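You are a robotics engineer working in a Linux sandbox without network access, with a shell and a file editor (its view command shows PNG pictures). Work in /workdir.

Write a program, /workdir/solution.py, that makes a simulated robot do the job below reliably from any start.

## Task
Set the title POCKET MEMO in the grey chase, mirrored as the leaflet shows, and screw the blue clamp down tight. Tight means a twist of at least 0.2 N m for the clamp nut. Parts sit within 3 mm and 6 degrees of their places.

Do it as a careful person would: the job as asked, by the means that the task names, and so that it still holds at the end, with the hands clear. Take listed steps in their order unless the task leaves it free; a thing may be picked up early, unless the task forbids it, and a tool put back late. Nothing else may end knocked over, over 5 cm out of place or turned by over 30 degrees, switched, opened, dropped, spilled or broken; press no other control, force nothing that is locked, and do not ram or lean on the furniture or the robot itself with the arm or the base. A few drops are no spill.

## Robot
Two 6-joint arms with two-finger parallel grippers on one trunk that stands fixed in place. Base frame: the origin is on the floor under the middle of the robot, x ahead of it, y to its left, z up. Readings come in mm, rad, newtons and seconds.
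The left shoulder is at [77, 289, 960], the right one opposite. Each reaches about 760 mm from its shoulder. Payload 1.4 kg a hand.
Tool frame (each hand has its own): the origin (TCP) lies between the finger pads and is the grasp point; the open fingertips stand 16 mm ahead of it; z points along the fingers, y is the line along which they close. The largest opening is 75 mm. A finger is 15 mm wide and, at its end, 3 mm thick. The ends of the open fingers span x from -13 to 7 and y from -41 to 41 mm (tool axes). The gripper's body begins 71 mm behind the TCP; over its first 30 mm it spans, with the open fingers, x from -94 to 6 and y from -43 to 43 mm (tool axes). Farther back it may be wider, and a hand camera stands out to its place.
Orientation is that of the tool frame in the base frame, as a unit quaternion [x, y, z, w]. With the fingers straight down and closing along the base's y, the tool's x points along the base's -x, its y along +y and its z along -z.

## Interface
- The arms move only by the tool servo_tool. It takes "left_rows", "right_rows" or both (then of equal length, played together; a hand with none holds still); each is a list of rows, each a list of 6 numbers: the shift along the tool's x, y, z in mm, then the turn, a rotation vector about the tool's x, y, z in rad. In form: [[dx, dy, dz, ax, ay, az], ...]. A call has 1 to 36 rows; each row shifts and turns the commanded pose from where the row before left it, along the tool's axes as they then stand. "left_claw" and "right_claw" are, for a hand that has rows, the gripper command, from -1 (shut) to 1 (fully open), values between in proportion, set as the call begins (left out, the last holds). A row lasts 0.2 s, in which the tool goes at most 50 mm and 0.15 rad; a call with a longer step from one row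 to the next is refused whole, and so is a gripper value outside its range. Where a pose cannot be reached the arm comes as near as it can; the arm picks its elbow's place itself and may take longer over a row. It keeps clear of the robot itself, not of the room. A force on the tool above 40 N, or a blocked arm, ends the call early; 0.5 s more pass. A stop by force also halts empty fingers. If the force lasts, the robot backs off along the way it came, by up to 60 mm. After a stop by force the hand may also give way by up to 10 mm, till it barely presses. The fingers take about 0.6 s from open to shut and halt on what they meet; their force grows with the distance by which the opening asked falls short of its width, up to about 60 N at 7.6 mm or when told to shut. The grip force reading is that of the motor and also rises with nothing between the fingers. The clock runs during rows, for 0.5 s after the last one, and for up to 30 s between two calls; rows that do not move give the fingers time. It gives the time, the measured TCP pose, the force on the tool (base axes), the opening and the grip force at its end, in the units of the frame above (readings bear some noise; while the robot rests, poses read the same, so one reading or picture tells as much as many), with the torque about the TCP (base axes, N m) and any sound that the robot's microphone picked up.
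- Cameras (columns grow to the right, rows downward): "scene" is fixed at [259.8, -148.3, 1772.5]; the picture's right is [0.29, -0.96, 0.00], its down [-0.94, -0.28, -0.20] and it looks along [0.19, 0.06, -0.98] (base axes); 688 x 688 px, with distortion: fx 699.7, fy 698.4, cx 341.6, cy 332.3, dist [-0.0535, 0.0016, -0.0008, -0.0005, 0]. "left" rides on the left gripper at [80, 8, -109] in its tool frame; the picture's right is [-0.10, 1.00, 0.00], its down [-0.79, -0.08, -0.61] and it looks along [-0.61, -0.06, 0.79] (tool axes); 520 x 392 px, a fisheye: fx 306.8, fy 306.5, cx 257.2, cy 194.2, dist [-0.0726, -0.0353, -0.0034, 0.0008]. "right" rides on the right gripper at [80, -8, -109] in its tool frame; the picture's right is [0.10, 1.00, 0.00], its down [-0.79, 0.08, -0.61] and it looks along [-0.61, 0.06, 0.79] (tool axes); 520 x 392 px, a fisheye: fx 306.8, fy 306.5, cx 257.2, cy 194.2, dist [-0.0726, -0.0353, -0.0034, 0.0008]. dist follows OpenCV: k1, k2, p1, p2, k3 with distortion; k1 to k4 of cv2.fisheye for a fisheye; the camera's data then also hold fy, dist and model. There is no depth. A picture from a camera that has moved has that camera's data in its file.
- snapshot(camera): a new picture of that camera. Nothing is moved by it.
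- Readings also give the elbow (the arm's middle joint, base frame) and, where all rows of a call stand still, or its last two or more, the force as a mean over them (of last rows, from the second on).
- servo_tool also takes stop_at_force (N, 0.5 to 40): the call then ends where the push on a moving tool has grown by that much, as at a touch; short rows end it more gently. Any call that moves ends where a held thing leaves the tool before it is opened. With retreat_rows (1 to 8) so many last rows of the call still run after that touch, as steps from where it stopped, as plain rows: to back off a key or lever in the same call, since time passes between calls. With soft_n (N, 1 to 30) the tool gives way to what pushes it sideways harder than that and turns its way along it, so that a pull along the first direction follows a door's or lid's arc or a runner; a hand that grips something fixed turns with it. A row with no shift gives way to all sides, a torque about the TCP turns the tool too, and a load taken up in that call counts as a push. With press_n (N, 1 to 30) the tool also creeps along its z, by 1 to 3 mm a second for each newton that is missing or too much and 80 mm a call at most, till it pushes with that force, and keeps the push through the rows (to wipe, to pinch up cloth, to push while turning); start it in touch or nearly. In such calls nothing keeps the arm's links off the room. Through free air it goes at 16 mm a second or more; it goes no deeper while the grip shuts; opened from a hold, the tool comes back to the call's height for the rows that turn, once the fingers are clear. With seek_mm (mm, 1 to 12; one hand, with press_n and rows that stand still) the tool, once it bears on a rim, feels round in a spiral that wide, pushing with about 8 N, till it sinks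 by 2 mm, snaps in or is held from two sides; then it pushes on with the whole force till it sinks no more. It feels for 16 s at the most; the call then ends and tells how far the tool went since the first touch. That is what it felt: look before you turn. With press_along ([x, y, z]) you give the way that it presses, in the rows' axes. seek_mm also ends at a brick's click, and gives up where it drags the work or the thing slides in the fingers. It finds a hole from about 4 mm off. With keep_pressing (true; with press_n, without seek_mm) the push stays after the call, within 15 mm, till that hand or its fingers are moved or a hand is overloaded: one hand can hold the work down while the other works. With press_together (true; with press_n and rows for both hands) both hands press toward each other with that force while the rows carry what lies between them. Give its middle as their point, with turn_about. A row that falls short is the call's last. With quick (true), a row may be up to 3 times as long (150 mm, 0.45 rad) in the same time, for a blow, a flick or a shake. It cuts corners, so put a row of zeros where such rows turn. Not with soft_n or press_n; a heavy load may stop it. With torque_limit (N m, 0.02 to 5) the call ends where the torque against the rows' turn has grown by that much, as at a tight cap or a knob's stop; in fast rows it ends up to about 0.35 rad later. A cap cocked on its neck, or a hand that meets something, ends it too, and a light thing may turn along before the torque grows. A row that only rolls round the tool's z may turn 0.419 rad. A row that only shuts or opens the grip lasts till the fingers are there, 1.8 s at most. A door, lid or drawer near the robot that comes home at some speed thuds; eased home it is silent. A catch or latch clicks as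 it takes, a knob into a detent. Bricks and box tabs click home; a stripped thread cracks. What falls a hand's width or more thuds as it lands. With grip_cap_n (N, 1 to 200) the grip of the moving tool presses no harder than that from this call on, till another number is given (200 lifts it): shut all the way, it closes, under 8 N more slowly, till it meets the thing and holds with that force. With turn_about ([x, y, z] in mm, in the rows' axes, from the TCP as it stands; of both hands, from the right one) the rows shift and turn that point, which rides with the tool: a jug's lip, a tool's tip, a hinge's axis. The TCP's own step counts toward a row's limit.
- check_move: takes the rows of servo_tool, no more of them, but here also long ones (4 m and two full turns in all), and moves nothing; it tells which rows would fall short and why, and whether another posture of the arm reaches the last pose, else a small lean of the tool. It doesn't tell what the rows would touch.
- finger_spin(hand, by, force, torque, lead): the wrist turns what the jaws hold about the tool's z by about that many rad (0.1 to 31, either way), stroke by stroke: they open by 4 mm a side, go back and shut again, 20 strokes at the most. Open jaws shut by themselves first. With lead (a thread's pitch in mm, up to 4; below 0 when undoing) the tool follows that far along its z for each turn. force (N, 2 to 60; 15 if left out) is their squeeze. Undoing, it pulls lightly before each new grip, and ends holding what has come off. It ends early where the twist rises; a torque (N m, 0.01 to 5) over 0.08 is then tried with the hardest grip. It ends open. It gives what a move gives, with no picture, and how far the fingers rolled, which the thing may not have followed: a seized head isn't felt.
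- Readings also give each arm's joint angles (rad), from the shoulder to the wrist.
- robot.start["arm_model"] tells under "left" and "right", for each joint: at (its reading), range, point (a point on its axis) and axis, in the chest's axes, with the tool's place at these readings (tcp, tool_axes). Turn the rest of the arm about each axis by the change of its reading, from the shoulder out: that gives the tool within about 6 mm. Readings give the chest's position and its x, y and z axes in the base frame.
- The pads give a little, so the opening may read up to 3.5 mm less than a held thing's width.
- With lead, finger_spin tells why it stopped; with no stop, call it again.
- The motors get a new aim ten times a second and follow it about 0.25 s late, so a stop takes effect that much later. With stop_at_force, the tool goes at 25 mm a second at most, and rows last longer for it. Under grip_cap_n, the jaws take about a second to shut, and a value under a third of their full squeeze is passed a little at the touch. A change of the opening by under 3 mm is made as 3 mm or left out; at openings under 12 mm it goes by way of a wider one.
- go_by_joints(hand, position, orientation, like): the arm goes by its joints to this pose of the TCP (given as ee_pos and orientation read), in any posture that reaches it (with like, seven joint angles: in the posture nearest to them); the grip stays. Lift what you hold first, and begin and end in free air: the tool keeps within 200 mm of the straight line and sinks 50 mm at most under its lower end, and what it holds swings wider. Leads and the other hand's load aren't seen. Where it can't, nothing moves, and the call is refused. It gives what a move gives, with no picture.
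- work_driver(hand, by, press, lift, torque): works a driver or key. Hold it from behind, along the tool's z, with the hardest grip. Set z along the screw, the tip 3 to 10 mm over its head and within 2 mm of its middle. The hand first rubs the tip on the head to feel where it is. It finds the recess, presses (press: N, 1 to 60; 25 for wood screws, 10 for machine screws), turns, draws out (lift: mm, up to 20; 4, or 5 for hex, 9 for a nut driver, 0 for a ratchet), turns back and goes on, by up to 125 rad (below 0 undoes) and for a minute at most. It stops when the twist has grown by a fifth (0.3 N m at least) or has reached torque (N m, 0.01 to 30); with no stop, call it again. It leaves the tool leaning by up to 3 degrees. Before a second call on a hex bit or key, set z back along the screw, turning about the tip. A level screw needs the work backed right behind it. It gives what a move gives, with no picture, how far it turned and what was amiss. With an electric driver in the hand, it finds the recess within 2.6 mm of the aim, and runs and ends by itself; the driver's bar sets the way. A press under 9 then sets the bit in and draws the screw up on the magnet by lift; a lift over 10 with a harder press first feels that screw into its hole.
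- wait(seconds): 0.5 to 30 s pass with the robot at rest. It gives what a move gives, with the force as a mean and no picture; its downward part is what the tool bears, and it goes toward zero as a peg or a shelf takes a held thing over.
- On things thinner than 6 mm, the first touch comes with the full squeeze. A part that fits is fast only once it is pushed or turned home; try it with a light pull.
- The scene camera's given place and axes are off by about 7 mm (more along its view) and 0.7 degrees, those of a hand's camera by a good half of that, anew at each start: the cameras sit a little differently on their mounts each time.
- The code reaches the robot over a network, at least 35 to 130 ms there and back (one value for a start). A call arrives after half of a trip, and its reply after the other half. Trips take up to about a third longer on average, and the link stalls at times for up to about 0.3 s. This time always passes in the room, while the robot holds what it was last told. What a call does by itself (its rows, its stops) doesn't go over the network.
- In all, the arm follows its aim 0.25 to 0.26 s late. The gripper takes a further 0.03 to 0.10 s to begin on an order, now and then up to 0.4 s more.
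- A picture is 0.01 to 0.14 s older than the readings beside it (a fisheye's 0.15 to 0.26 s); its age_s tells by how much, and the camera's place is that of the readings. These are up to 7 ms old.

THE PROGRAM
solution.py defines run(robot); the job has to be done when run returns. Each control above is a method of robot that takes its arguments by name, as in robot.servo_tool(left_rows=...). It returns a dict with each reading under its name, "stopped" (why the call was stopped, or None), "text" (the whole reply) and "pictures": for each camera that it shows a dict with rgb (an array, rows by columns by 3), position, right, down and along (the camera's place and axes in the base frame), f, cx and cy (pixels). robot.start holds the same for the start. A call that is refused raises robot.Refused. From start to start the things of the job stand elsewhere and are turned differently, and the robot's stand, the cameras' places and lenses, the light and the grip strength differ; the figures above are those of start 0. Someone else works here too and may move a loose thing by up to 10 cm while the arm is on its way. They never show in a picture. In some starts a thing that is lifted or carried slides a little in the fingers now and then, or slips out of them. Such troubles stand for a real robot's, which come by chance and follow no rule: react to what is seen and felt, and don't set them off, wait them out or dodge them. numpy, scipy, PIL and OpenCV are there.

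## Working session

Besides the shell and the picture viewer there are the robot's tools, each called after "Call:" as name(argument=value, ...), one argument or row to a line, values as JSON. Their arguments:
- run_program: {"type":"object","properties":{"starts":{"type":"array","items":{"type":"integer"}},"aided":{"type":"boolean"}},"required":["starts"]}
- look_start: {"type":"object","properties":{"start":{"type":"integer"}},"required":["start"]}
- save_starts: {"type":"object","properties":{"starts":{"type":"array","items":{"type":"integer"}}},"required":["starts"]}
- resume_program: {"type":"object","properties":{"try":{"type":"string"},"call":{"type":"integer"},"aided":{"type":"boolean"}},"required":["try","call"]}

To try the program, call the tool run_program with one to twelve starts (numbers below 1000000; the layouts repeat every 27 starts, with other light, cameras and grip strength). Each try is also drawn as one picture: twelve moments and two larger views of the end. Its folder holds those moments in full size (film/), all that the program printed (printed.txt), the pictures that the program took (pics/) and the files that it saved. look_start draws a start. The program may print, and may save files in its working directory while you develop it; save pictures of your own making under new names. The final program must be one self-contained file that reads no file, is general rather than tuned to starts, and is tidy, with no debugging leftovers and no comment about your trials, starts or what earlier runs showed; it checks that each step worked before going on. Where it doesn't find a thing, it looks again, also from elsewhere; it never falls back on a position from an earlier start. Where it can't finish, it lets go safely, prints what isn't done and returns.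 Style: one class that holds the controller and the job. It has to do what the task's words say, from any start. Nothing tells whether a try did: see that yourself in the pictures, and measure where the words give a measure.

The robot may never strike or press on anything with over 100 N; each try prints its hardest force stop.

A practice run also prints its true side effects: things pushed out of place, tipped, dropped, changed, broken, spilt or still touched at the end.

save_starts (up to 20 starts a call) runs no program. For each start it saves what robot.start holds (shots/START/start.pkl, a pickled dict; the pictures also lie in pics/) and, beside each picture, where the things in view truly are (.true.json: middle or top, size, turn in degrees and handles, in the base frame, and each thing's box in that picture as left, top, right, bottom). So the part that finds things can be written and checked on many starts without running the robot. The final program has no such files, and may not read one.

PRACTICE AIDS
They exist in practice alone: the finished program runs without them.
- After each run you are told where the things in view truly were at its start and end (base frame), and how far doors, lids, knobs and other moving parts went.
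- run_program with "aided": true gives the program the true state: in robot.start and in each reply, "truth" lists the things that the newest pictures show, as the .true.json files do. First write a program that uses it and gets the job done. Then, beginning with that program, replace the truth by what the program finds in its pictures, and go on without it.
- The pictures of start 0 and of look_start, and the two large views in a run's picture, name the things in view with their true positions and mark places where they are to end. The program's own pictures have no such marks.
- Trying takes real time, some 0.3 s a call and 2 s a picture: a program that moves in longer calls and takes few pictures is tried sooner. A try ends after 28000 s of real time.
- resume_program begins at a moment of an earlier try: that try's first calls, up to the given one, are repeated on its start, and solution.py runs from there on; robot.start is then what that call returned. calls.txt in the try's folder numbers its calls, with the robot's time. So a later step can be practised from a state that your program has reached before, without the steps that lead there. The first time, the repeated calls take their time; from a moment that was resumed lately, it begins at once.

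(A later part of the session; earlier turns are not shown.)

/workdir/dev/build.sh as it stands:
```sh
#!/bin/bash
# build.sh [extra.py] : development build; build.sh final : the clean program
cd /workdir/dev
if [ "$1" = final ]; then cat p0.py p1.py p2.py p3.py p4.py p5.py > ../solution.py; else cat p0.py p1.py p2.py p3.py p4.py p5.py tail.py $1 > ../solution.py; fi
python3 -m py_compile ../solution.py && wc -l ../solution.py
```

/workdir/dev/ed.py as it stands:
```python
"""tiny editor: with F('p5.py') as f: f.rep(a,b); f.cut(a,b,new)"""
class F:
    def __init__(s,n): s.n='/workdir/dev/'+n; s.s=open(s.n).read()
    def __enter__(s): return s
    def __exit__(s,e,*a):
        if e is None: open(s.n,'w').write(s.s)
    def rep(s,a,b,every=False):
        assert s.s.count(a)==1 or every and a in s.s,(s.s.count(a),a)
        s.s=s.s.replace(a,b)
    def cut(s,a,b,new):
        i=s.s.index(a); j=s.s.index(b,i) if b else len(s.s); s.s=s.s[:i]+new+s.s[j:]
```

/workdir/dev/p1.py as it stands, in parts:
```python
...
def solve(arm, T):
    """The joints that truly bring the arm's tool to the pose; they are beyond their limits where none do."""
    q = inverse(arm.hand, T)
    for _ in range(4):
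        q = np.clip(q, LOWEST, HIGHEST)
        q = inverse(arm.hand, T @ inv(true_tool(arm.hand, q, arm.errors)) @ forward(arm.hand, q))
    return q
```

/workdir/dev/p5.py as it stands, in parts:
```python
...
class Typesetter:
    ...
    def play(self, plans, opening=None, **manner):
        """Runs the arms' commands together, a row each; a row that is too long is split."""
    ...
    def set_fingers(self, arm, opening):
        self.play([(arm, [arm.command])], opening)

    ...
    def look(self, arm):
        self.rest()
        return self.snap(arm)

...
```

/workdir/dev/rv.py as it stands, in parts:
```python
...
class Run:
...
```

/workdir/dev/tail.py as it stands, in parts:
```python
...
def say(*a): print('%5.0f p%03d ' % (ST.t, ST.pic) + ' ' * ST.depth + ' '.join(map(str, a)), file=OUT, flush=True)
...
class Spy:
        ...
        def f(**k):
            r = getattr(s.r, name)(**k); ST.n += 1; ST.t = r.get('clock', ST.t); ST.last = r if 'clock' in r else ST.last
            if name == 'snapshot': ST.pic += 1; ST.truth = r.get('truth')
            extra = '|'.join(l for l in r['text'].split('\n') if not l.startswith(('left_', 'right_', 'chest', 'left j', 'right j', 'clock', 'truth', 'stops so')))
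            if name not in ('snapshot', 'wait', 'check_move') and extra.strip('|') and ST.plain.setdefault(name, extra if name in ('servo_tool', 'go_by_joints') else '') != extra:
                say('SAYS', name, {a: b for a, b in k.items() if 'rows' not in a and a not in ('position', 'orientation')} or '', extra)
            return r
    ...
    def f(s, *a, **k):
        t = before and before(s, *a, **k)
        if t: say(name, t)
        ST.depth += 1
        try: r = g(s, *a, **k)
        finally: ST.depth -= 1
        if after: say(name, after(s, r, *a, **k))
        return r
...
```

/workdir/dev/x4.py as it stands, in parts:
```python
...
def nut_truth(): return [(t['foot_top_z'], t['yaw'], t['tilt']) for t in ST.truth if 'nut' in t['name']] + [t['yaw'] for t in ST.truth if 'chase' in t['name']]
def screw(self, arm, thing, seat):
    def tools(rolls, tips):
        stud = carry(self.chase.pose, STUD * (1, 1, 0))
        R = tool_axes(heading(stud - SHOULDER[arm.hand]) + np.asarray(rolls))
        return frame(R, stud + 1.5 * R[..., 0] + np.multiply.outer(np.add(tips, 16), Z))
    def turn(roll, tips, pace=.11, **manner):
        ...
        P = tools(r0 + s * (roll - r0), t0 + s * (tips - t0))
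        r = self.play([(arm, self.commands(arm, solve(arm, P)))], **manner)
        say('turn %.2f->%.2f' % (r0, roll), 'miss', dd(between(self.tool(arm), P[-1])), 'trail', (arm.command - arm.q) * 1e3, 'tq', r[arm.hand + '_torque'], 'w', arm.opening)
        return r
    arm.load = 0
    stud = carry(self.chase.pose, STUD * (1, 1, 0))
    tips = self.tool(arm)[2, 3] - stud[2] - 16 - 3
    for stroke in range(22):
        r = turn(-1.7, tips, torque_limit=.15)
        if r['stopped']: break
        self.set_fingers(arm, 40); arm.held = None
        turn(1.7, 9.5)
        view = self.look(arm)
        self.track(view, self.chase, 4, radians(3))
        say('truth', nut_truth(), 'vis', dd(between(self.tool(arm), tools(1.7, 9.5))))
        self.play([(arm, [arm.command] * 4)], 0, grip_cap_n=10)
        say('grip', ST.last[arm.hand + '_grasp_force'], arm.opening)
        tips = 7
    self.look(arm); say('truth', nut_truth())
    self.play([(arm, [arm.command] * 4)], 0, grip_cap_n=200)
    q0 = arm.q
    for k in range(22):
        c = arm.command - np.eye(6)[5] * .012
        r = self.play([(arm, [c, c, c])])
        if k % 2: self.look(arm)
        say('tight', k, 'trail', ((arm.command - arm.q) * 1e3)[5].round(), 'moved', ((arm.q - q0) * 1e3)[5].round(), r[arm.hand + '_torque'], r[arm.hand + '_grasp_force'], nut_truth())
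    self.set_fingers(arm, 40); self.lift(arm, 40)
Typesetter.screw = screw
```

Call:
run_program(
  starts=[19,16],
  aided=true,
)

```text
start 19: the program ran to its end; ended at 405 s after 293 calls; force stops 0; side effects: none; picture: runs/022_start19/film.png
truly, at the start (base frame, mm): type chase middle [378.0, 57.0, 755.0], turned 138.0 degrees; letter p block middle [476.0, -63.0, 752.0], turned -131.0 degrees; letter o block middle [518.0, -220.0, 760.0], turned -112.0 degrees; letter c block middle [508.0, -22.0, 752.0], turned 62.0 degrees; letter k block middle [529.0, 238.0, 760.0], turned 87.0 degrees; letter e block middle [487.0, 126.0, 752.0], turned -175.0 degrees; letter t block middle [642.0, -22.0, 752.0], turned -26.0 degrees; type spacer middle [361.0, 224.0, 750.0], turned 8.0 degrees; letter m block middle [634.0, 162.0, 752.0], turned -8.0 degrees; letter e block middle [326.0, -71.0, 752.0], turned 118.0 degrees; letter m block middle [348.0, -163.0, 752.0], turned 55.0 degrees; letter o block middle [489.0, 34.0, 752.0], turned -74.0 degrees; type spacer middle [502.0, 78.0, 750.0], turned -76.0 degrees; line clamp middle [580.0, 63.0, 750.0], turned -53.0 degrees; clamp nut middle [594.0, -30.0, 746.0], turned 106.0 degrees; letter r block middle [495.0, 230.0, 760.0], turned -90.0 degrees
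truly, at the end (base frame, mm): type chase middle [378.0, 57.0, 755.0], turned 138.0 degrees; letter p block middle [476.0, -63.0, 752.0], turned -131.0 degrees; letter o block middle [518.0, -220.0, 760.0], turned -112.0 degrees; letter c block middle [508.0, -22.0, 752.0], turned 62.0 degrees; letter e block middle [487.0, 126.0, 752.0], turned -175.0 degrees; letter t block middle [642.0, -22.0, 752.0], turned -26.0 degrees; type spacer middle [361.0, 224.0, 750.0], turned 8.0 degrees; letter m block middle [634.0, 162.0, 752.0], turned -8.0 degrees; letter e block middle [326.0, -71.0, 752.0], turned 118.0 degrees; letter m block middle [348.0, -163.0, 752.0], turned 55.0 degrees; letter o block middle [489.0, 34.0, 752.0], turned -74.0 degrees; type spacer middle [502.0, 78.0, 750.0], turned -76.0 degrees; line clamp middle [406.0, 31.0, 764.0], turned 137.0 degrees; clamp nut middle [420.0, 19.0, 771.0], turned 125.0 degrees; paste cloth middle [450.0, 453.0, 760.0], its own corners [[384.0, 474.0, 745.0], [372.0, 359.0, 745.0], [479.0, 369.0, 746.0], [527.0, 489.0, 747.0]], 40% lying open; drip tray middle [445.0, 451.0, 749.0], turned -90.0 degrees
Trying again: stopped in row 7 (left hand): the held thing left the tool; the commanded pose is now the measured one

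start 16: the program ran to its end; ended at 394 s after 250 calls; force stops 0; side effects: none; picture: runs/022_start16/film.png
truly, at the start (base frame, mm): type chase middle [423.0, -14.0, 755.0], turned -7.0 degrees; letter p block middle [455.0, -360.0, 760.0], turned -122.0 degrees; letter o block middle [573.0, -240.0, 752.0], turned -113.0 degrees; letter c block middle [576.0, -323.0, 752.0], turned 38.0 degrees; letter k block middle [592.0, -42.0, 752.0], turned -178.0 degrees; letter e block middle [620.0, 83.0, 752.0], turned 76.0 degrees; letter t block middle [429.0, 196.0, 760.0], turned 99.0 degrees; type spacer middle [406.0, -233.0, 758.0], turned -53.0 degrees; letter m block middle [388.0, -96.0, 752.0], turned -51.0 degrees; letter e block middle [667.0, -207.0, 752.0], turned 19.0 degrees; letter m block middle [335.0, -157.0, 752.0], turned 105.0 degrees; letter o block middle [646.0, -1.0, 752.0], turned 153.0 degrees; type spacer middle [538.0, -14.0, 750.0], turned -169.0 degrees; line clamp middle [452.0, -133.0, 750.0], turned -63.0 degrees; clamp nut middle [524.0, -172.0, 746.0], turned 59.0 degrees; letter f block middle [402.0, -349.0, 760.0], turned -98.0 degrees
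truly, at the end (base frame, mm): type chase middle [308.0, 51.0, 755.0], turned 135.0 degrees; letter p block middle [455.0, -360.0, 760.0], turned -122.0 degrees; letter o block middle [573.0, -240.0, 752.0], turned -113.0 degrees; letter c block middle [576.0, -323.0, 752.0], turned 38.0 degrees; letter k block middle [592.0, -42.0, 752.0], turned -178.0 degrees; letter e block middle [620.0, 83.0, 752.0], turned 76.0 degrees; letter t block middle [429.0, 196.0, 760.0], turned 99.0 degrees; type spacer middle [406.0, -233.0, 758.0], turned -53.0 degrees; letter m block middle [388.0, -96.0, 752.0], turned -51.0 degrees; letter e block middle [667.0, -207.0, 752.0], turned 19.0 degrees; letter m block middle [335.0, -157.0, 752.0], turned 105.0 degrees; letter o block middle [646.0, -1.0, 752.0], turned 153.0 degrees; type spacer middle [538.0, -14.0, 750.0], turned -169.0 degrees; line clamp middle [336.0, 23.0, 764.0], turned 134.0 degrees; clamp nut middle [348.0, 11.0, 770.0], turned -53.0 degrees; eraser middle [270.0, 483.0, 754.0], turned -90.0 degrees
```

```bash
cd /workdir; W=330 dev/d 022 16 39 | grep -v 'steer\|^.*sight' | head -70; echo; W=300 dev/d 022 19 30 | grep  'turn\|SAYS\|truth\|grip [0-9]*\.[0-9] \|TROUB\|take\|thread' | head -50
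```

```text
184 p039 check_grip 0.58/135 w27.5 at [16.6 0.3 6.4] pitch -0.1 T:cla [-0.1 1.2 0.6] y136 t1
184 p039 track chase 0.38/137 (308.3 50.1 752.6 y134.3 t0.4) T:cha [-0.3 0.9 2.4] y135 t0
185 p039 glide miss [-1.5 1.6 1.0|0.3 0.1 -0.2] load 0.8
198 p039 SAYS servo_tool {'press_n': 4, 'seek_mm': 5} the left tool went since the first touch: [-3.4, 2.3, -15.2]|stopped in row 2 (left hand): it sank and bears again, or is held from two sides; the commanded pose is now the measured one
200 p040 check_grip 0.52/131 w27.5 at [15.5 0.3 4.5] pitch 0.3 T:cla [-0.8 1.5 -0.4] y134 t1
200 p040 track chase 0.44/147 (308.5 49.2 752.9 y134.7 t0.6) T:cha [-0.5 1.8 2.1] y135 t0
200 p040 thread 4.255045042023154
202 p040 glide miss [0.4 0.0 -5.3|-0.2 0.0 0.2] load 0.8
207 p040 glide miss [-0.5 0.3 0.1|0.1 0.1 0.0]
208 p041 track chase 0.52/173 (308.1 50.3 753.5 y135.2 t0.3) T:cha [-0.1 0.7 1.5] y135 t0
208 p041 track clamp 0.69/150 (335.5 22.3 763.7 y134.6 t0.4) T:cla [-0.5 0.7 0.3] y134 t0
208 p041 confirm clamp OFF [-0.8 0.5 0.0|-0.0 0.1 -0.5]
208 p041 set_nut ======== call 136
208 p041 take nut right (523.8 -172.8 746.3 y-0.0 t0.2) tool (520.0 -173.8 759.2 y-165.0 t21.0) open 46 cost 1.8 call 136
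224 p042 track nut 0.82/72 (524.0 -172.6 746.5 y-0.0 t0.1) T:nu [ 0. 0.6 -0.5] y59 t0
226 p042 glide miss [0.8 -0.1 1.2|0.0 0.1 -0.0]
227 p043 track nut 0.76/72 (524.0 -172.4 746.0 y-0.0 t0.1) T:nu [-0. 0.4 -0. ] y59 t0
230 p043 glide miss [1.3 1.2 1.8|-0.0 -0.6 -0.1] load 0.4
231 p044 check_grip 0.85/47 w24.2 at [-0.6 0. 12.6] pitch -20.5 T:nu [-0.9 1.2 -1.3] y59 t1
231 p044 put (321.5 163.6 758.1 y-119.4 t20.8)
236 p045 check_grip 0.89/47 w24.2 at [-0.7 0.1 12.8] pitch -20.9 T:nu [-0.6 -0. -0.9] y105 t1
239 p045 glide miss [1.3 -0.4 -1.1|-0.1 -0.0 -0.3] load 0.4
244 p045 glide miss [0.4 1.5 2.2|0.5 -0.3 0.1]
245 p046 track nut 0.72/72 (323.8 169.9 747.4 y45.9 t0.3) T:nu [-0.8 -0.9 -1.4] y105 t0
245 p046 take nut left (323.8 169.9 747.4 y-179.1 t0.0) tool (323.8 169.9 759.9 y-179.1 t0.0) open 40 cost 0.0 call 157
254 p047 track nut 0.87/70 (323.3 167.8 746.2 y-179.1 t0.0) T:nu [-0.3 1.2 -0.2] y105 t0
257 p047 glide miss [1.0 -0.4 1.7|0.0 -0.2 -0.3]
258 p048 track nut 0.56/71 (323.2 168.1 746.0 y-179.1 t0.2) T:nu [-0.2 0.9 0. ] y105 t0
259 p048 glide miss [0.8 -0.2 -0.1|-0.1 -0.5 0.2]
260 p049 track nut 0.65/71 (323.5 167.7 746.1 y-179.1 t0.2) T:nu [-0.5 1.3 -0.1] y105 t0
264 p049 glide miss [1.0 -0.2 0.8|-0.2 -0.6 -0.0] load 0.4
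265 p050 check_grip 0.69/49 w24.2 at [-1. -0.1 12.5] pitch -0.0 T:nu [0.1 1.2 0.3] y105 t1
268 p051 check_grip 0.62/49 w24.2 at [-1.1 -0.2 12.6] pitch 0.4 T:nu [0.4 1.5 0.6] y59 t0
268 p051 track chase 0.54/159 (307.3 50.2 753.0 y135.0 t0.2) T:cha [0.7 0.8 2. ] y135 t0
270 p051 glide miss [-0.9 0.2 2.5|0.2 0.0 -0.1] load 0.4
271 p052 check_grip 0.67/49 w24.2 at [-1.1 -0.2 12.7] pitch 0.3 T:nu [0. 2.1 1.6] y59 t0
271 p052 track chase 0.51/151 (308.2 49.8 752.4 y134.8 t0.1) T:cha [-0.2 1.2 2.6] y135 t0
273 p052 glide miss [-0.4 -0.5 1.7|-0.1 -0.1 0.0] load 0.4
292 p052 SAYS servo_tool {'press_n': 4, 'seek_mm': 5} the left tool went since the first touch: [0.3, -0.2, -0.4]
294 p053 check_grip 0.64/49 w24.2 at [-1. -0.2 12.6] pitch 0.4 T:nu [-1. 0.4 0.7] y58 t0
294 p053 track chase 0.51/166 (308.8 51.0 752.8 y135.3 t0.2) T:cha [-0.8 0. 2.2] y135 t0
294 p053 thread 10.976545606919224
299 p053 turn -0.02->-1.70 miss [2.5 1.9 -3.1|-0.1 -0.1 0.1] trail [ 1.3 -17.8 16.4 -24.3 8.6 -15.4] tq [0.03, -0.04, 0.01] w 24.2
309 p053 turn -1.71->1.70 miss [-0.4 -0.4 1.9|-0.2 -0.1 0.0] trail [ 5. -30.1 15.2 -12.2 9. 11.2] tq [0.01, 0.02, 0.0] w 40.3
310 p054 track chase 0.46/467 (308.5 50.4 752.6 y135.2 t0.5) T:cha [-0.5 0.6 2.4] y135 t0
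310 p054 truth [([765.0, 778.0], -39.0, 0), 135.0] vis [-0.8 -1.2 2.0|-0.2 -0.1 -0.1]
312 p054 grip 7.9 25.5
322 p054 turn 1.71->-1.70 miss [1.9 1.2 -0.0|-0.1 -0.2 -0.1] trail [ -0.7 -25.3 15.6 -17.4 11.4 -17.6] tq [0.01, 0.04, 0.05] w 25.5
330 p054 turn -1.70->1.70 miss [-0.3 -2.4 2.7|-1.0 0.4 0.2] trail [ 8.2 -28.3 11.7 -12.8 -9.9 12.2] tq [0.05, -0.04, 0.01] w 39.6
332 p055 track chase 0.49/468 (308.1 50.1 752.8 y135.2 t0.6) T:cha [-0.1 0.9 2.2] y135 t0
332 p055 truth [([764.0, 777.0], 129.0, 0), 135.0] vis [-1.1 -2.6 2.9|-0.9 0.5 -0.1]
334 p055 grip 12.5 24.9
343 p055 SAYS servo_tool {'torque_limit': 0.15} stopped in row 30 (left hand): the torque grew by the amount asked; the commanded pose is now the measured one
345 p055 turn 1.70->-1.70 miss [2.4 2.1 0.8|0.1 -0.5 -25.9] trail [ 0.4 -0.9 1.3 -0.1 -1.9 -7.7] tq [-0.03, 0.0, -0.04] w 24.9
346 p056 truth [([764.0, 777.0], -40.0, 0), 135.0]
348 p056 tight 0 trail -17.0 moved -3.0 [-0.01, -0.03, 0.02] 54.8 [([764.0, 777.0], -40.0, 0), 135.0]
351 p057 tight 1 trail -18.0 moved -14.0 [-0.08, -0.16, 0.04] 54.9 [([764.0, 777.0], -41.0, 0), 135.0]
352 p057 tight 2 trail -22.0 moved -22.0 [-0.19, -0.31, 0.07] 54.9 [([764.0, 777.0], -41.0, 0), 135.0]
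354 p058 tight 3 trail -21.0 moved -35.0 [-0.23, -0.36, 0.09] 55.0 [([764.0, 777.0], -42.0, 0), 135.0]
355 p058 tight 4 trail -27.0 moved -41.0 [-0.19, -0.36, 0.06] 55.0 [([764.0, 777.0], -42.0, 0), 135.0]
358 p059 tight 5 trail -29.0 moved -51.0 [-0.24, -0.41, 0.06] 54.9 [([764.0, 777.0], -43.0, 0), 135.0]
359 p059 tight 6 trail -34.0 moved -58.0 [-0.27, -0.42, 0.09] 54.4 [([764.0, 777.0], -43.0, 0), 135.0]
361 p060 tight 7 trail -31.0 moved -73.0 [-0.23, -0.4, 0.1] 54.8 [([764.0, 777.0], -45.0, 0), 135.0]
362 p060 tight 8 trail -28.0 moved -88.0 [-0.17, -0.44, 0.11] 55.1 [([764.0, 777.0], -45.0, 0), 135.0]
364 p061 tight 9 trail -29.0 moved -99.0 [-0.12, -0.36, 0.08] 55.4 [([764.0, 777.0], -46.0, 0), 135.0]
366 p061 tight 10 trail -31.0 moved -109.0 [-0.16, -0.42, 0.07] 55.5 [([764.0, 777.0], -46.0, 0), 135.0]
368 p062 tight 11 trail -34.0 moved -118.0 [-0.29, -0.51, 0.04] 54.6 [([764.0, 777.0], -47.0, 0), 135.0]
369 p062 tight 12 trail -35.0 moved -129.0 [-0.32, -0.56, 0.1] 55.2 [([764.0, 777.0], -47.0, 0), 135.0]
372 p063 tight 13 trail -33.0 moved -143.0 [-0.39, -0.57, 0.11] 55.5 [([764.0, 777.0], -49.0, 0), 135.0]
373 p063 tight 14 trail -37.0 moved -151.0 [-0.39, -0.55, 0.11] 55.5 [([764.0, 777.0], -49.0, 0), 135.0]

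112 p031 take clamp left (292.6 198.2 750.8 y-109.6 t0.0) tool (298.6 215.1 756.3 y-109.6 t0.0) open 43 cost 0.0 call 87
126 p033 SAYS servo_tool stopped in row 7 (left hand): the held thing left the tool; the commanded pose is now the measured one
128 p033 TROUBLE stopped in row 7 (left hand): the held thing left the tool; the commanded pose is now the measured one lastfit 0.57/168
190 p057 take clamp left (287.3 202.9 749.8 y-110.5 t0.0) tool (293.6 219.7 755.3 y-110.5 t0.0) open 43 cost 0.0 call 156
249 p062 SAYS servo_tool {'press_n': 4, 'seek_mm': 5} the left tool went since the first touch: [-2.1, 2.5, -15.5]|stopped in row 2 (left hand): it sank and bears again, or is held from two sides; the commanded pose is now the measured one
252 p063 thread 2.2003959576853855
262 p064 take nut right (594.4 -30.7 746.0 y-0.0 t0.3) tool (588.4 -34.2 757.8 y-150.0 t39.0) open 46 cost 2.2 call 187
307 p071 take nut left (293.2 199.6 746.6 y176.3 t0.0) tool (293.2 199.6 759.1 y176.3 t0.0) open 40 cost 0.0 call 215
347 p076 SAYS servo_tool {'press_n': 4, 'seek_mm': 5} the left tool went since the first touch: [-2.0, 2.0, -5.4]|stopped in row 2 (left hand): it sank and bears again, or is held from two sides; the commanded pose is now the measured one
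350 p077 thread 12.029135729984556
353 p077 SAYS servo_tool {'torque_limit': 0.15} stopped in row 5 (left hand): the torque grew by the amount asked; the commanded pose is now the measured one
354 p077 turn -0.05->-1.70 miss [1.2 -0.2 -3.0|1.0 -0.1 -80.0] trail [ 0.1 0.9 -2.6 3.1 -2.6 -3.6] tq [-0.11, 0.0, -0.06] w 23.9
355 p078 truth [([765.0, 778.0], 139.0, 0), 138.0]
```

```bash
cd /workdir/dev; python3 - <<'E'
from ed import F
with F('x4.py') as f:
    f.rep("""        r = turn(-1.7, tips, torque_limit=.15)
        if r['stopped']: break""","""        r = turn(-1.7, tips, torque_limit=.45)
        if r['stopped'] or (arm.command - arm.q)[5] < -.03: break""")
    f.cut("    self.look(arm); say('truth'","    self.set_fingers(arm, 40); self.lift","""    self.look(arm); say('truth', nut_truth())
    self.set_fingers(arm, 40)
    turn(.3, 7)
    self.play([(arm, [arm.command] * 4)], 0, grip_cap_n=200)
    q0 = arm.q; c0 = arm.command; roll = .3
    for k in range(18):
        roll -= .015
        c = solve(arm, tools(roll, 7))
        r = self.play([(arm, [c, c, c])])
        if k % 2: self.look(arm)
        say('tight', k, 'trail', ((arm.command - arm.q) * 1e3).round(), 'moved', ((arm.q - q0) * 1e3)[5].round(), r[arm.hand + '_torque'], r[arm.hand + '_grasp_force'], nut_truth())
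""")
E
./build.sh x4.py
```

```text
1843 ../solution.py
```

Call:
run_program(
  starts=[19,16],
  aided=true,
)

```text
start 19: the program ran to its end; ended at 467 s after 258 calls; force stops 0; side effects: none; picture: runs/023_start19/film.png
truly, at the start (base frame, mm): type chase middle [378.0, 57.0, 755.0], turned 138.0 degrees; letter p block middle [476.0, -63.0, 752.0], turned -131.0 degrees; letter o block middle [518.0, -220.0, 760.0], turned -112.0 degrees; letter c block middle [508.0, -22.0, 752.0], turned 62.0 degrees; letter k block middle [529.0, 238.0, 760.0], turned 87.0 degrees; letter e block middle [487.0, 126.0, 752.0], turned -175.0 degrees; letter t block middle [642.0, -22.0, 752.0], turned -26.0 degrees; type spacer middle [361.0, 224.0, 750.0], turned 8.0 degrees; letter m block middle [634.0, 162.0, 752.0], turned -8.0 degrees; letter e block middle [326.0, -71.0, 752.0], turned 118.0 degrees; letter m block middle [348.0, -163.0, 752.0], turned 55.0 degrees; letter o block middle [489.0, 34.0, 752.0], turned -74.0 degrees; type spacer middle [502.0, 78.0, 750.0], turned -76.0 degrees; line clamp middle [580.0, 63.0, 750.0], turned -53.0 degrees; clamp nut middle [594.0, -30.0, 746.0], turned 106.0 degrees; letter r block middle [495.0, 230.0, 760.0], turned -90.0 degrees
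truly, at the end (base frame, mm): type chase middle [369.0, 48.0, 755.0], turned 156.0 degrees; letter p block middle [476.0, -63.0, 752.0], turned -131.0 degrees; letter o block middle [518.0, -220.0, 760.0], turned -112.0 degrees; letter c block middle [508.0, -22.0, 752.0], turned 62.0 degrees; letter k block middle [529.0, 238.0, 760.0], turned 87.0 degrees; letter e block middle [487.0, 126.0, 752.0], turned -175.0 degrees; letter t block middle [642.0, -22.0, 752.0], turned -26.0 degrees; type spacer middle [361.0, 224.0, 750.0], turned 8.0 degrees; letter m block middle [634.0, 162.0, 752.0], turned -8.0 degrees; letter e block middle [326.0, -71.0, 752.0], turned 118.0 degrees; letter m block middle [348.0, -163.0, 752.0], turned 55.0 degrees; letter o block middle [489.0, 34.0, 752.0], turned -74.0 degrees; type spacer middle [502.0, 78.0, 750.0], turned -76.0 degrees; line clamp middle [404.0, 32.0, 764.0], turned 155.0 degrees; clamp nut middle [420.0, 25.0, 767.0], turned 161.0 degrees; paste cloth middle [450.0, 453.0, 760.0], its own corners [[384.0, 474.0, 745.0], [372.0, 359.0, 745.0], [479.0, 369.0, 746.0], [527.0, 489.0, 747.0]], 40% lying open

start 16: the program ran to its end; ended at 568 s after 294 calls; force stops 0; side effects: none; picture: runs/023_start16/film.png
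truly, at the start (base frame, mm): type chase middle [423.0, -14.0, 755.0], turned -7.0 degrees; letter p block middle [455.0, -360.0, 760.0], turned -122.0 degrees; letter o block middle [573.0, -240.0, 752.0], turned -113.0 degrees; letter c block middle [576.0, -323.0, 752.0], turned 38.0 degrees; letter k block middle [592.0, -42.0, 752.0], turned -178.0 degrees; letter e block middle [620.0, 83.0, 752.0], turned 76.0 degrees; letter t block middle [429.0, 196.0, 760.0], turned 99.0 degrees; type spacer middle [406.0, -233.0, 758.0], turned -53.0 degrees; letter m block middle [388.0, -96.0, 752.0], turned -51.0 degrees; letter e block middle [667.0, -207.0, 752.0], turned 19.0 degrees; letter m block middle [335.0, -157.0, 752.0], turned 105.0 degrees; letter o block middle [646.0, -1.0, 752.0], turned 153.0 degrees; type spacer middle [538.0, -14.0, 750.0], turned -169.0 degrees; line clamp middle [452.0, -133.0, 750.0], turned -63.0 degrees; clamp nut middle [524.0, -172.0, 746.0], turned 59.0 degrees; letter f block middle [402.0, -349.0, 760.0], turned -98.0 degrees
truly, at the end (base frame, mm): type chase middle [308.0, 51.0, 755.0], turned 135.0 degrees; letter p block middle [455.0, -360.0, 760.0], turned -122.0 degrees; letter o block middle [573.0, -240.0, 752.0], turned -113.0 degrees; letter c block middle [576.0, -323.0, 752.0], turned 38.0 degrees; letter k block middle [592.0, -42.0, 752.0], turned -178.0 degrees; letter e block middle [620.0, 83.0, 752.0], turned 76.0 degrees; letter t block middle [429.0, 196.0, 760.0], turned 99.0 degrees; type spacer middle [406.0, -233.0, 758.0], turned -53.0 degrees; letter m block middle [388.0, -96.0, 752.0], turned -51.0 degrees; letter e block middle [667.0, -207.0, 752.0], turned 19.0 degrees; letter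 m block middle [335.0, -157.0, 752.0], turned 105.0 degrees; letter o block middle [646.0, -1.0, 752.0], turned 153.0 degrees; type spacer middle [538.0, -14.0, 750.0], turned -169.0 degrees; line clamp middle [335.0, 23.0, 764.0], turned 136.0 degrees; clamp nut middle [348.0, 11.0, 765.0], turned 51.0 degrees; eraser middle [270.0, 483.0, 754.0], turned -90.0 degrees
```

```bash
cd /workdir; for s in 16 19; do W=250 dev/d 023 $s 30 | grep  'turn .*->-\|SAYS\|truth\|TROUB\|thread\|tight' | sed 's/miss.*trail/trail/; s/vis.*//' | head -70; done
```

```text
194 p037 SAYS servo_tool {'press_n': 4, 'seek_mm': 5} the left tool went since the first touch: [-2.4, 3.2, -13.5]|stopped in row 2 (left hand): it sank and bears again, or is held from two sides; the commanded pose is now the measured one
197 p038 thread 6.608130296377925
292 p051 SAYS servo_tool {'press_n': 4, 'seek_mm': 5} the left tool went since the first touch: [0.2, -0.2, -0.4]
294 p052 thread 11.039180123123256
299 p052 turn -0.01->-1.70 trail [ 0.4 -17. 11.8 -16.6 10.9 -21.9] tq [0.0, -0.19, 0.06] w 24.2
309 p053 truth [([765.0, 778.0], -38.0, 0), 135.0] 
319 p053 turn 1.70->-1.70 trail [ -3.3 -25.6 15.4 -15.1 0.7 -20. ] tq [0.01, -0.02, 0.04] w 25.5
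329 p054 truth [([764.0, 777.0], 129.0, 0), 135.0] 
339 p054 turn 1.71->-1.70 trail [ -1.2 -23.5 15.7 -18.7 -1.8 -25. ] tq [-0.12, -0.08, 0.09] w 24.9
349 p055 truth [([764.0, 777.0], -67.0, 0), 135.0] 
359 p055 turn 1.70->-1.70 trail [ -0.9 -19.2 10.1 -12. 8.2 -16.6] tq [0.01, 0.05, 0.04] w 25.3
369 p056 truth [([763.0, 776.0], 99.0, 0), 135.0] 
380 p056 turn 1.70->-1.70 trail [ -3.9 -15.9 8.1 -11.7 -3.6 -13.8] tq [0.03, 0.05, 0.08] w 24.9
390 p057 truth [([763.0, 776.0], -96.0, 0), 135.0] 
400 p057 turn 1.71->-1.70 trail [ -3.1 -21.6 13.6 -15.2 -5. -16.8] tq [-0.06, -0.07, 0.04] w 25.3
410 p058 truth [([762.0, 775.0], 70.0, 0), 135.0] 
421 p058 turn 1.70->-1.70 trail [ -3.8 -18.8 7.1 -7. -5.5 -18.2] tq [-0.01, 0.02, 0.05] w 24.9
430 p059 truth [([761.0, 774.0], -126.0, 0), 135.0] 
440 p059 turn 1.70->-1.70 trail [ -2.6 -20.3 5.3 -2.6 -2.9 -16.1] tq [-0.04, -0.06, 0.08] w 25.3
450 p060 truth [([761.0, 774.0], 41.0, 0), 135.0] 
461 p060 turn 1.70->-1.70 trail [ -1.6 -20. 8.6 -8. -3.5 -21.7] tq [-0.18, -0.03, 0.06] w 24.6
470 p061 truth [([760.0, 773.0], -155.0, 0), 135.0] 
481 p061 turn 1.71->-1.70 trail [ -2.3 -20.2 6.4 -3.8 -2.9 -19. ] tq [-0.06, -0.01, 0.01] w 25.3
490 p062 truth [([760.0, 773.0], 12.0, 0), 136.0] 
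501 p062 turn 1.70->-1.70 trail [ -1.5 -16.4 3. -0.9 -5.9 -22.1] tq [-0.08, 0.03, 0.06] w 24.6
510 p063 truth [([759.0, 772.0], 176.0, 0), 136.0] 
521 p063 turn 1.70->-1.70 trail [ -5. -15. -2.3 7.7 -12.7 -30.2] tq [-0.01, 0.0, 0.13] w 25.3
522 p064 truth [([759.0, 772.0], 62.0, 0), 136.0]
531 p064 tight 0 trail [ 3. 12. -25. 13. -8. -19.] moved -3.0 [0.04, 0.01, 0.08] 58.2 [([759.0, 772.0], 62.0, 0), 136.0]
533 p065 tight 1 trail [ 4. 13. -26. 13. -8. -32.] moved -4.0 [0.06, -0.09, 0.13] 57.5 [([759.0, 772.0], 61.0, 0), 135.0]
534 p065 tight 2 trail [ 4. 15. -29. 17. -7. -37.] moved -12.0 [0.17, -0.05, 0.12] 58.0 [([759.0, 772.0], 61.0, 0), 135.0]
536 p066 tight 3 trail [ 3. 15. -30. 16. -5. -39.] moved -25.0 [0.14, -0.01, 0.19] 57.9 [([759.0, 772.0], 60.0, 0), 135.0]
538 p066 tight 4 trail [ 2. 15. -31. 17. -5. -40.] moved -36.0 [0.15, -0.11, 0.19] 58.1 [([759.0, 772.0], 60.0, 0), 135.0]
540 p067 tight 5 trail [ 3. 16. -32. 20. -4. -37.] moved -53.0 [0.18, -0.02, 0.21] 57.8 [([759.0, 772.0], 59.0, 0), 135.0]
541 p067 tight 6 trail [ 2. 14. -29. 15. -4. -45.] moved -59.0 [0.14, -0.06, 0.16] 57.7 [([759.0, 772.0], 59.0, 0), 135.0]
543 p068 tight 7 trail [ 0. 18. -34. 22. -3. -42.] moved -75.0 [0.16, -0.09, 0.2] 58.2 [([759.0, 772.0], 58.0, 0), 135.0]
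545 p068 tight 8 trail [ 2. 14. -29. 15. -4. -48.] moved -83.0 [0.07, -0.13, 0.22] 58.2 [([759.0, 772.0], 58.0, 0), 135.0]
547 p069 tight 9 trail [ 2. 16. -32. 19. -4. -42.] moved -103.0 [0.19, -0.1, 0.25] 57.5 [([759.0, 772.0], 56.0, 0), 135.0]
548 p069 tight 10 trail [ 2. 15. -30. 18. -4. -49.] moved -110.0 [0.07, -0.06, 0.26] 58.2 [([759.0, 772.0], 56.0, 0), 135.0]
550 p070 tight 11 trail [ 2. 17. -33. 19. -4. -47.] moved -125.0 [0.11, -0.06, 0.27] 58.1 [([759.0, 772.0], 55.0, 0), 135.0]
552 p070 tight 12 trail [ 1. 17. -34. 20. -2. -54.] moved -131.0 [0.04, -0.15, 0.26] 57.9 [([759.0, 772.0], 55.0, 0), 135.0]
554 p071 tight 13 trail [ 1. 18. -35. 21. -2. -51.] moved -149.0 [0.14, -0.08, 0.3] 57.6 [([759.0, 772.0], 54.0, 0), 135.0]
555 p071 tight 14 trail [ 0. 18. -35. 21. -2. -57.] moved -156.0 [0.06, -0.05, 0.37] 58.4 [([759.0, 772.0], 54.0, 0), 135.0]
557 p072 tight 15 trail [ 1. 16. -31. 17. -3. -49.] moved -177.0 [0.0, -0.06, 0.33] 58.2 [([759.0, 772.0], 52.0, 0), 135.0]
559 p072 tight 16 trail [ 1. 16. -31. 19. -3. -53.] moved -187.0 [0.06, -0.09, 0.34] 57.7 [([759.0, 772.0], 52.0, 0), 135.0]
561 p073 tight 17 trail [ 0. 15. -31. 17. -2. -53.] moved -201.0 [0.02, -0.03, 0.33] 58.4 [([759.0, 772.0], 51.0, 0), 135.0]
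161 p036 SAYS servo_tool {'press_n': 4, 'seek_mm': 5} the left tool went since the first touch: [0.1, 0.3, 0.5]
164 p037 thread 1.965059030105735
265 p051 SAYS servo_tool {'press_n': 4, 'seek_mm': 5} the left tool went since the first touch: [0.4, -0.1, -0.3]
268 p052 thread 12.027502921193815
273 p052 turn -0.08->-1.70 trail [ -3.8 -23. 15.5 -22.6 11.8 -17.4] tq [-0.03, 0.01, 0.02] w 24.3
283 p053 truth [([765.0, 778.0], 60.0, 0), 138.0] 
294 p053 turn 1.70->-1.70 trail [ -4.7 -29.6 16.6 -10.9 -1.3 -26.1] tq [-0.08, -0.05, 0.08] w 25.5
304 p054 truth [([764.0, 777.0], -131.0, 0), 138.0] 
314 p054 turn 1.71->-1.70 trail [ -0.5 -26.7 12.2 -2.6 3.4 -22.3] tq [-0.07, -0.01, 0.04] w 25.1
324 p055 truth [([764.0, 777.0], 31.0, 0), 138.0] 
334 p055 turn 1.71->-1.70 trail [ -0.6 -30.1 18. -8. 0.1 -24.3] tq [-0.01, 0.02, 0.06] w 25.5
344 p056 truth [([763.0, 776.0], -161.0, 0), 138.0] 
355 p056 turn 1.70->-1.70 trail [ -0.6 -29.5 17.1 -6.5 2.7 -24.2] tq [-0.05, -0.02, 0.06] w 25.1
365 p057 truth [([763.0, 776.0], 2.0, 0), 138.0] 
375 p057 turn 1.70->-1.70 trail [ 0.1 -26.2 15.1 -8.2 -1.7 -20.4] tq [0.05, 0.03, 0.05] w 25.5
385 p058 truth [([762.0, 775.0], 168.0, 0), 138.0] 
396 p058 turn 1.71->-1.70 trail [ 0.2 -32.4 24.6 -16.1 -1.5 -28.3] tq [-0.13, -0.03, 0.03] w 24.7
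406 p059 truth [([761.0, 774.0], -27.0, 0), 138.0] 
416 p059 turn 1.71->-1.70 trail [ 1.7 -31.4 20.1 -15.8 -4.9 -30.4] tq [-0.04, -0.06, 0.03] w 25.1
418 p060 truth [([761.0, 774.0], 143.0, 0), 138.0]
427 p060 tight 0 trail [ 2. 0. -3. 14. -29. -1.] moved -4.0 [0.02, -0.04, -0.09] 59.1 [([761.0, 774.0], 143.0, 0), 138.0]
430 p061 tight 1 trail [ 1. 1. -5. 13. -28. -11.] moved -8.0 [-0.03, -0.02, -0.03] 59.0 [([761.0, 774.0], 162.0, 0), 157.0]
431 p061 tight 2 trail [ 0. 1. -6. 12. -24. -14.] moved -19.0 [0.01, -0.07, -0.02] 59.4 [([761.0, 774.0], 162.0, 0), 157.0]
433 p062 tight 3 trail [ -1. 1. -7. 11. -20. -16.] moved -31.0 [-0.02, -0.08, 0.01] 59.1 [([761.0, 774.0], 162.0, 0), 157.0]
435 p062 tight 4 trail [ -1. 3. -10. 14. -19. -20.] moved -40.0 [-0.04, -0.09, 0.02] 58.8 [([761.0, 774.0], 162.0, 0), 157.0]
437 p063 tight 5 trail [ -1. 4. -11. 15. -19. -21.] moved -53.0 [-0.01, -0.06, 0.09] 59.2 [([761.0, 774.0], 162.0, 0), 157.0]
439 p063 tight 6 trail [ -2. 3. -10. 13. -18. -35.] moved -53.0 [-0.05, -0.04, 0.2] 59.2 [([761.0, 774.0], 162.0, 0), 157.0]
441 p064 tight 7 trail [ -3. 3. -10. 13. -18. -47.] moved -55.0 [-0.08, -0.04, 0.34] 59.3 [([761.0, 774.0], 162.0, 0), 157.0]
442 p064 tight 8 trail [ -4. 7. -18. 20. -17. -56.] moved -59.0 [-0.09, -0.05, 0.41] 58.8 [([761.0, 774.0], 162.0, 0), 157.0]
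445 p065 tight 9 trail [ -6. 5. -14. 17. -16. -64.] moved -65.0 [-0.02, -0.04, 0.45] 59.2 [([761.0, 774.0], 162.0, 0), 157.0]
446 p065 tight 10 trail [ -6. 4. -12. 16. -16. -74.] moved -69.0 [-0.02, -0.02, 0.55] 59.0 [([761.0, 774.0], 162.0, 0), 157.0]
448 p066 tight 11 trail [ -7. 4. -12. 15. -16. -81.] moved -76.0 [-0.02, -0.01, 0.67] 59.0 [([761.0, 774.0], 162.0, 0), 157.0]
450 p066 tight 12 trail [ -8. 4. -13. 14. -15. -92.] moved -78.0 [-0.01, -0.1, 0.67] 58.5 [([761.0, 774.0], 162.0, 0), 157.0]
452 p067 tight 13 trail [ -8. 4. -12. 14. -14. -85.] moved -99.0 [-0.02, -0.04, 0.65] 59.6 [([761.0, 774.0], 162.0, 0), 157.0]
454 p067 tight 14 trail [ -9. 3. -11. 14. -14. -93.] moved -105.0 [-0.02, -0.03, 0.74] 58.9 [([761.0, 774.0], 162.0, 0), 157.0]
456 p068 tight 15 trail [ -9. 3. -9. 14. -14. -101.] moved -110.0 [-0.02, -0.04, 0.75] 58.9 [([761.0, 774.0], 162.0, 0), 157.0]
457 p068 tight 16 trail [ -11. 3. -10. 15. -12. -107.] moved -118.0 [0.02, -0.02, 0.86] 58.8 [([761.0, 774.0], 162.0, 0), 157.0]
460 p069 tight 17 trail [ -11. 3. -10. 16. -10. -107.] moved -131.0 [-0.04, -0.03, 0.93] 59.2 [([761.0, 774.0], 161.0, 0), 156.0]
```

```bash
cd /workdir/dev; grep -h "track P\|confirm P" ../runs/01[1-5]*/dev.txt | cut -c1-140 | awk '$8>758 || /confirm/' | head; python3 - <<'E'
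from rv import *
for d in sorted(glob.glob('/workdir/runs/01[1-5]_*')):
    R=Run(d)
    for n in sorted(R.views)[::-1][:1]:
        T=R.views[n][4] or []
        print(d[-14:],n,[(t['name'],t.get('centre'),t.get('foot_top_z')) for t in T if 'letter p' in t['name'] or 'chase' in t['name']])
E
python3 rv.py 023_start19 60 61 -s 0 -k 2 -c 2 -p
```

```text
  160 p039   track P 0.54/109 (284.4 -79.2 763.9 y-114.5 t0.1) T:letter p [ 0.6 -2.8  2.1] y-116 t0
  160 p039  confirm P OFF [-3.2 0.2 0.5|-0.2 -0.5 1.2]
  253 p066   track P 0.62/103 (321.0 84.6 764.1 y137.5 t0.1) T:letter p [-2.   4.4  1.9] y137 t0
  253 p066  confirm P OFF [-1.3 0.4 0.6|-0.0 -0.5 -0.5]
  169 p038   track P 0.47/101 (266.4 -73.2 764.0 y-131.2 t0.1) T:letter p [-1.4 -1.8  2. ] y-130 t0
  169 p038  confirm P OFF [-0.9 -0.3 0.2|-0.3 -0.1 -0.7]
s/011_start108 91 []
uns/012_start1 29 [('type chase', [392.0, 139.0, 755.0], [740.0, 770.0]), ('letter p block', [365.0, -81.0, 752.0], [740.0, 763.0])]
ns/012_start11 53 [('type chase', [457.0, -21.0, 755.0], [740.0, 770.0]), ('letter p block', [602.0, -148.0, 752.0], [740.0, 763.0])]
ns/012_start19 79 [('type chase', [378.0, 57.0, 755.0], [740.0, 770.0]), ('letter p block', [319.0, 89.0, 766.0], [754.0, 777.0])]
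uns/012_start2 99 [('type chase', [295.0, -15.0, 755.0], [740.0, 770.0]), ('letter p block', [265.0, -75.0, 766.0], [754.0, 777.0])]
```

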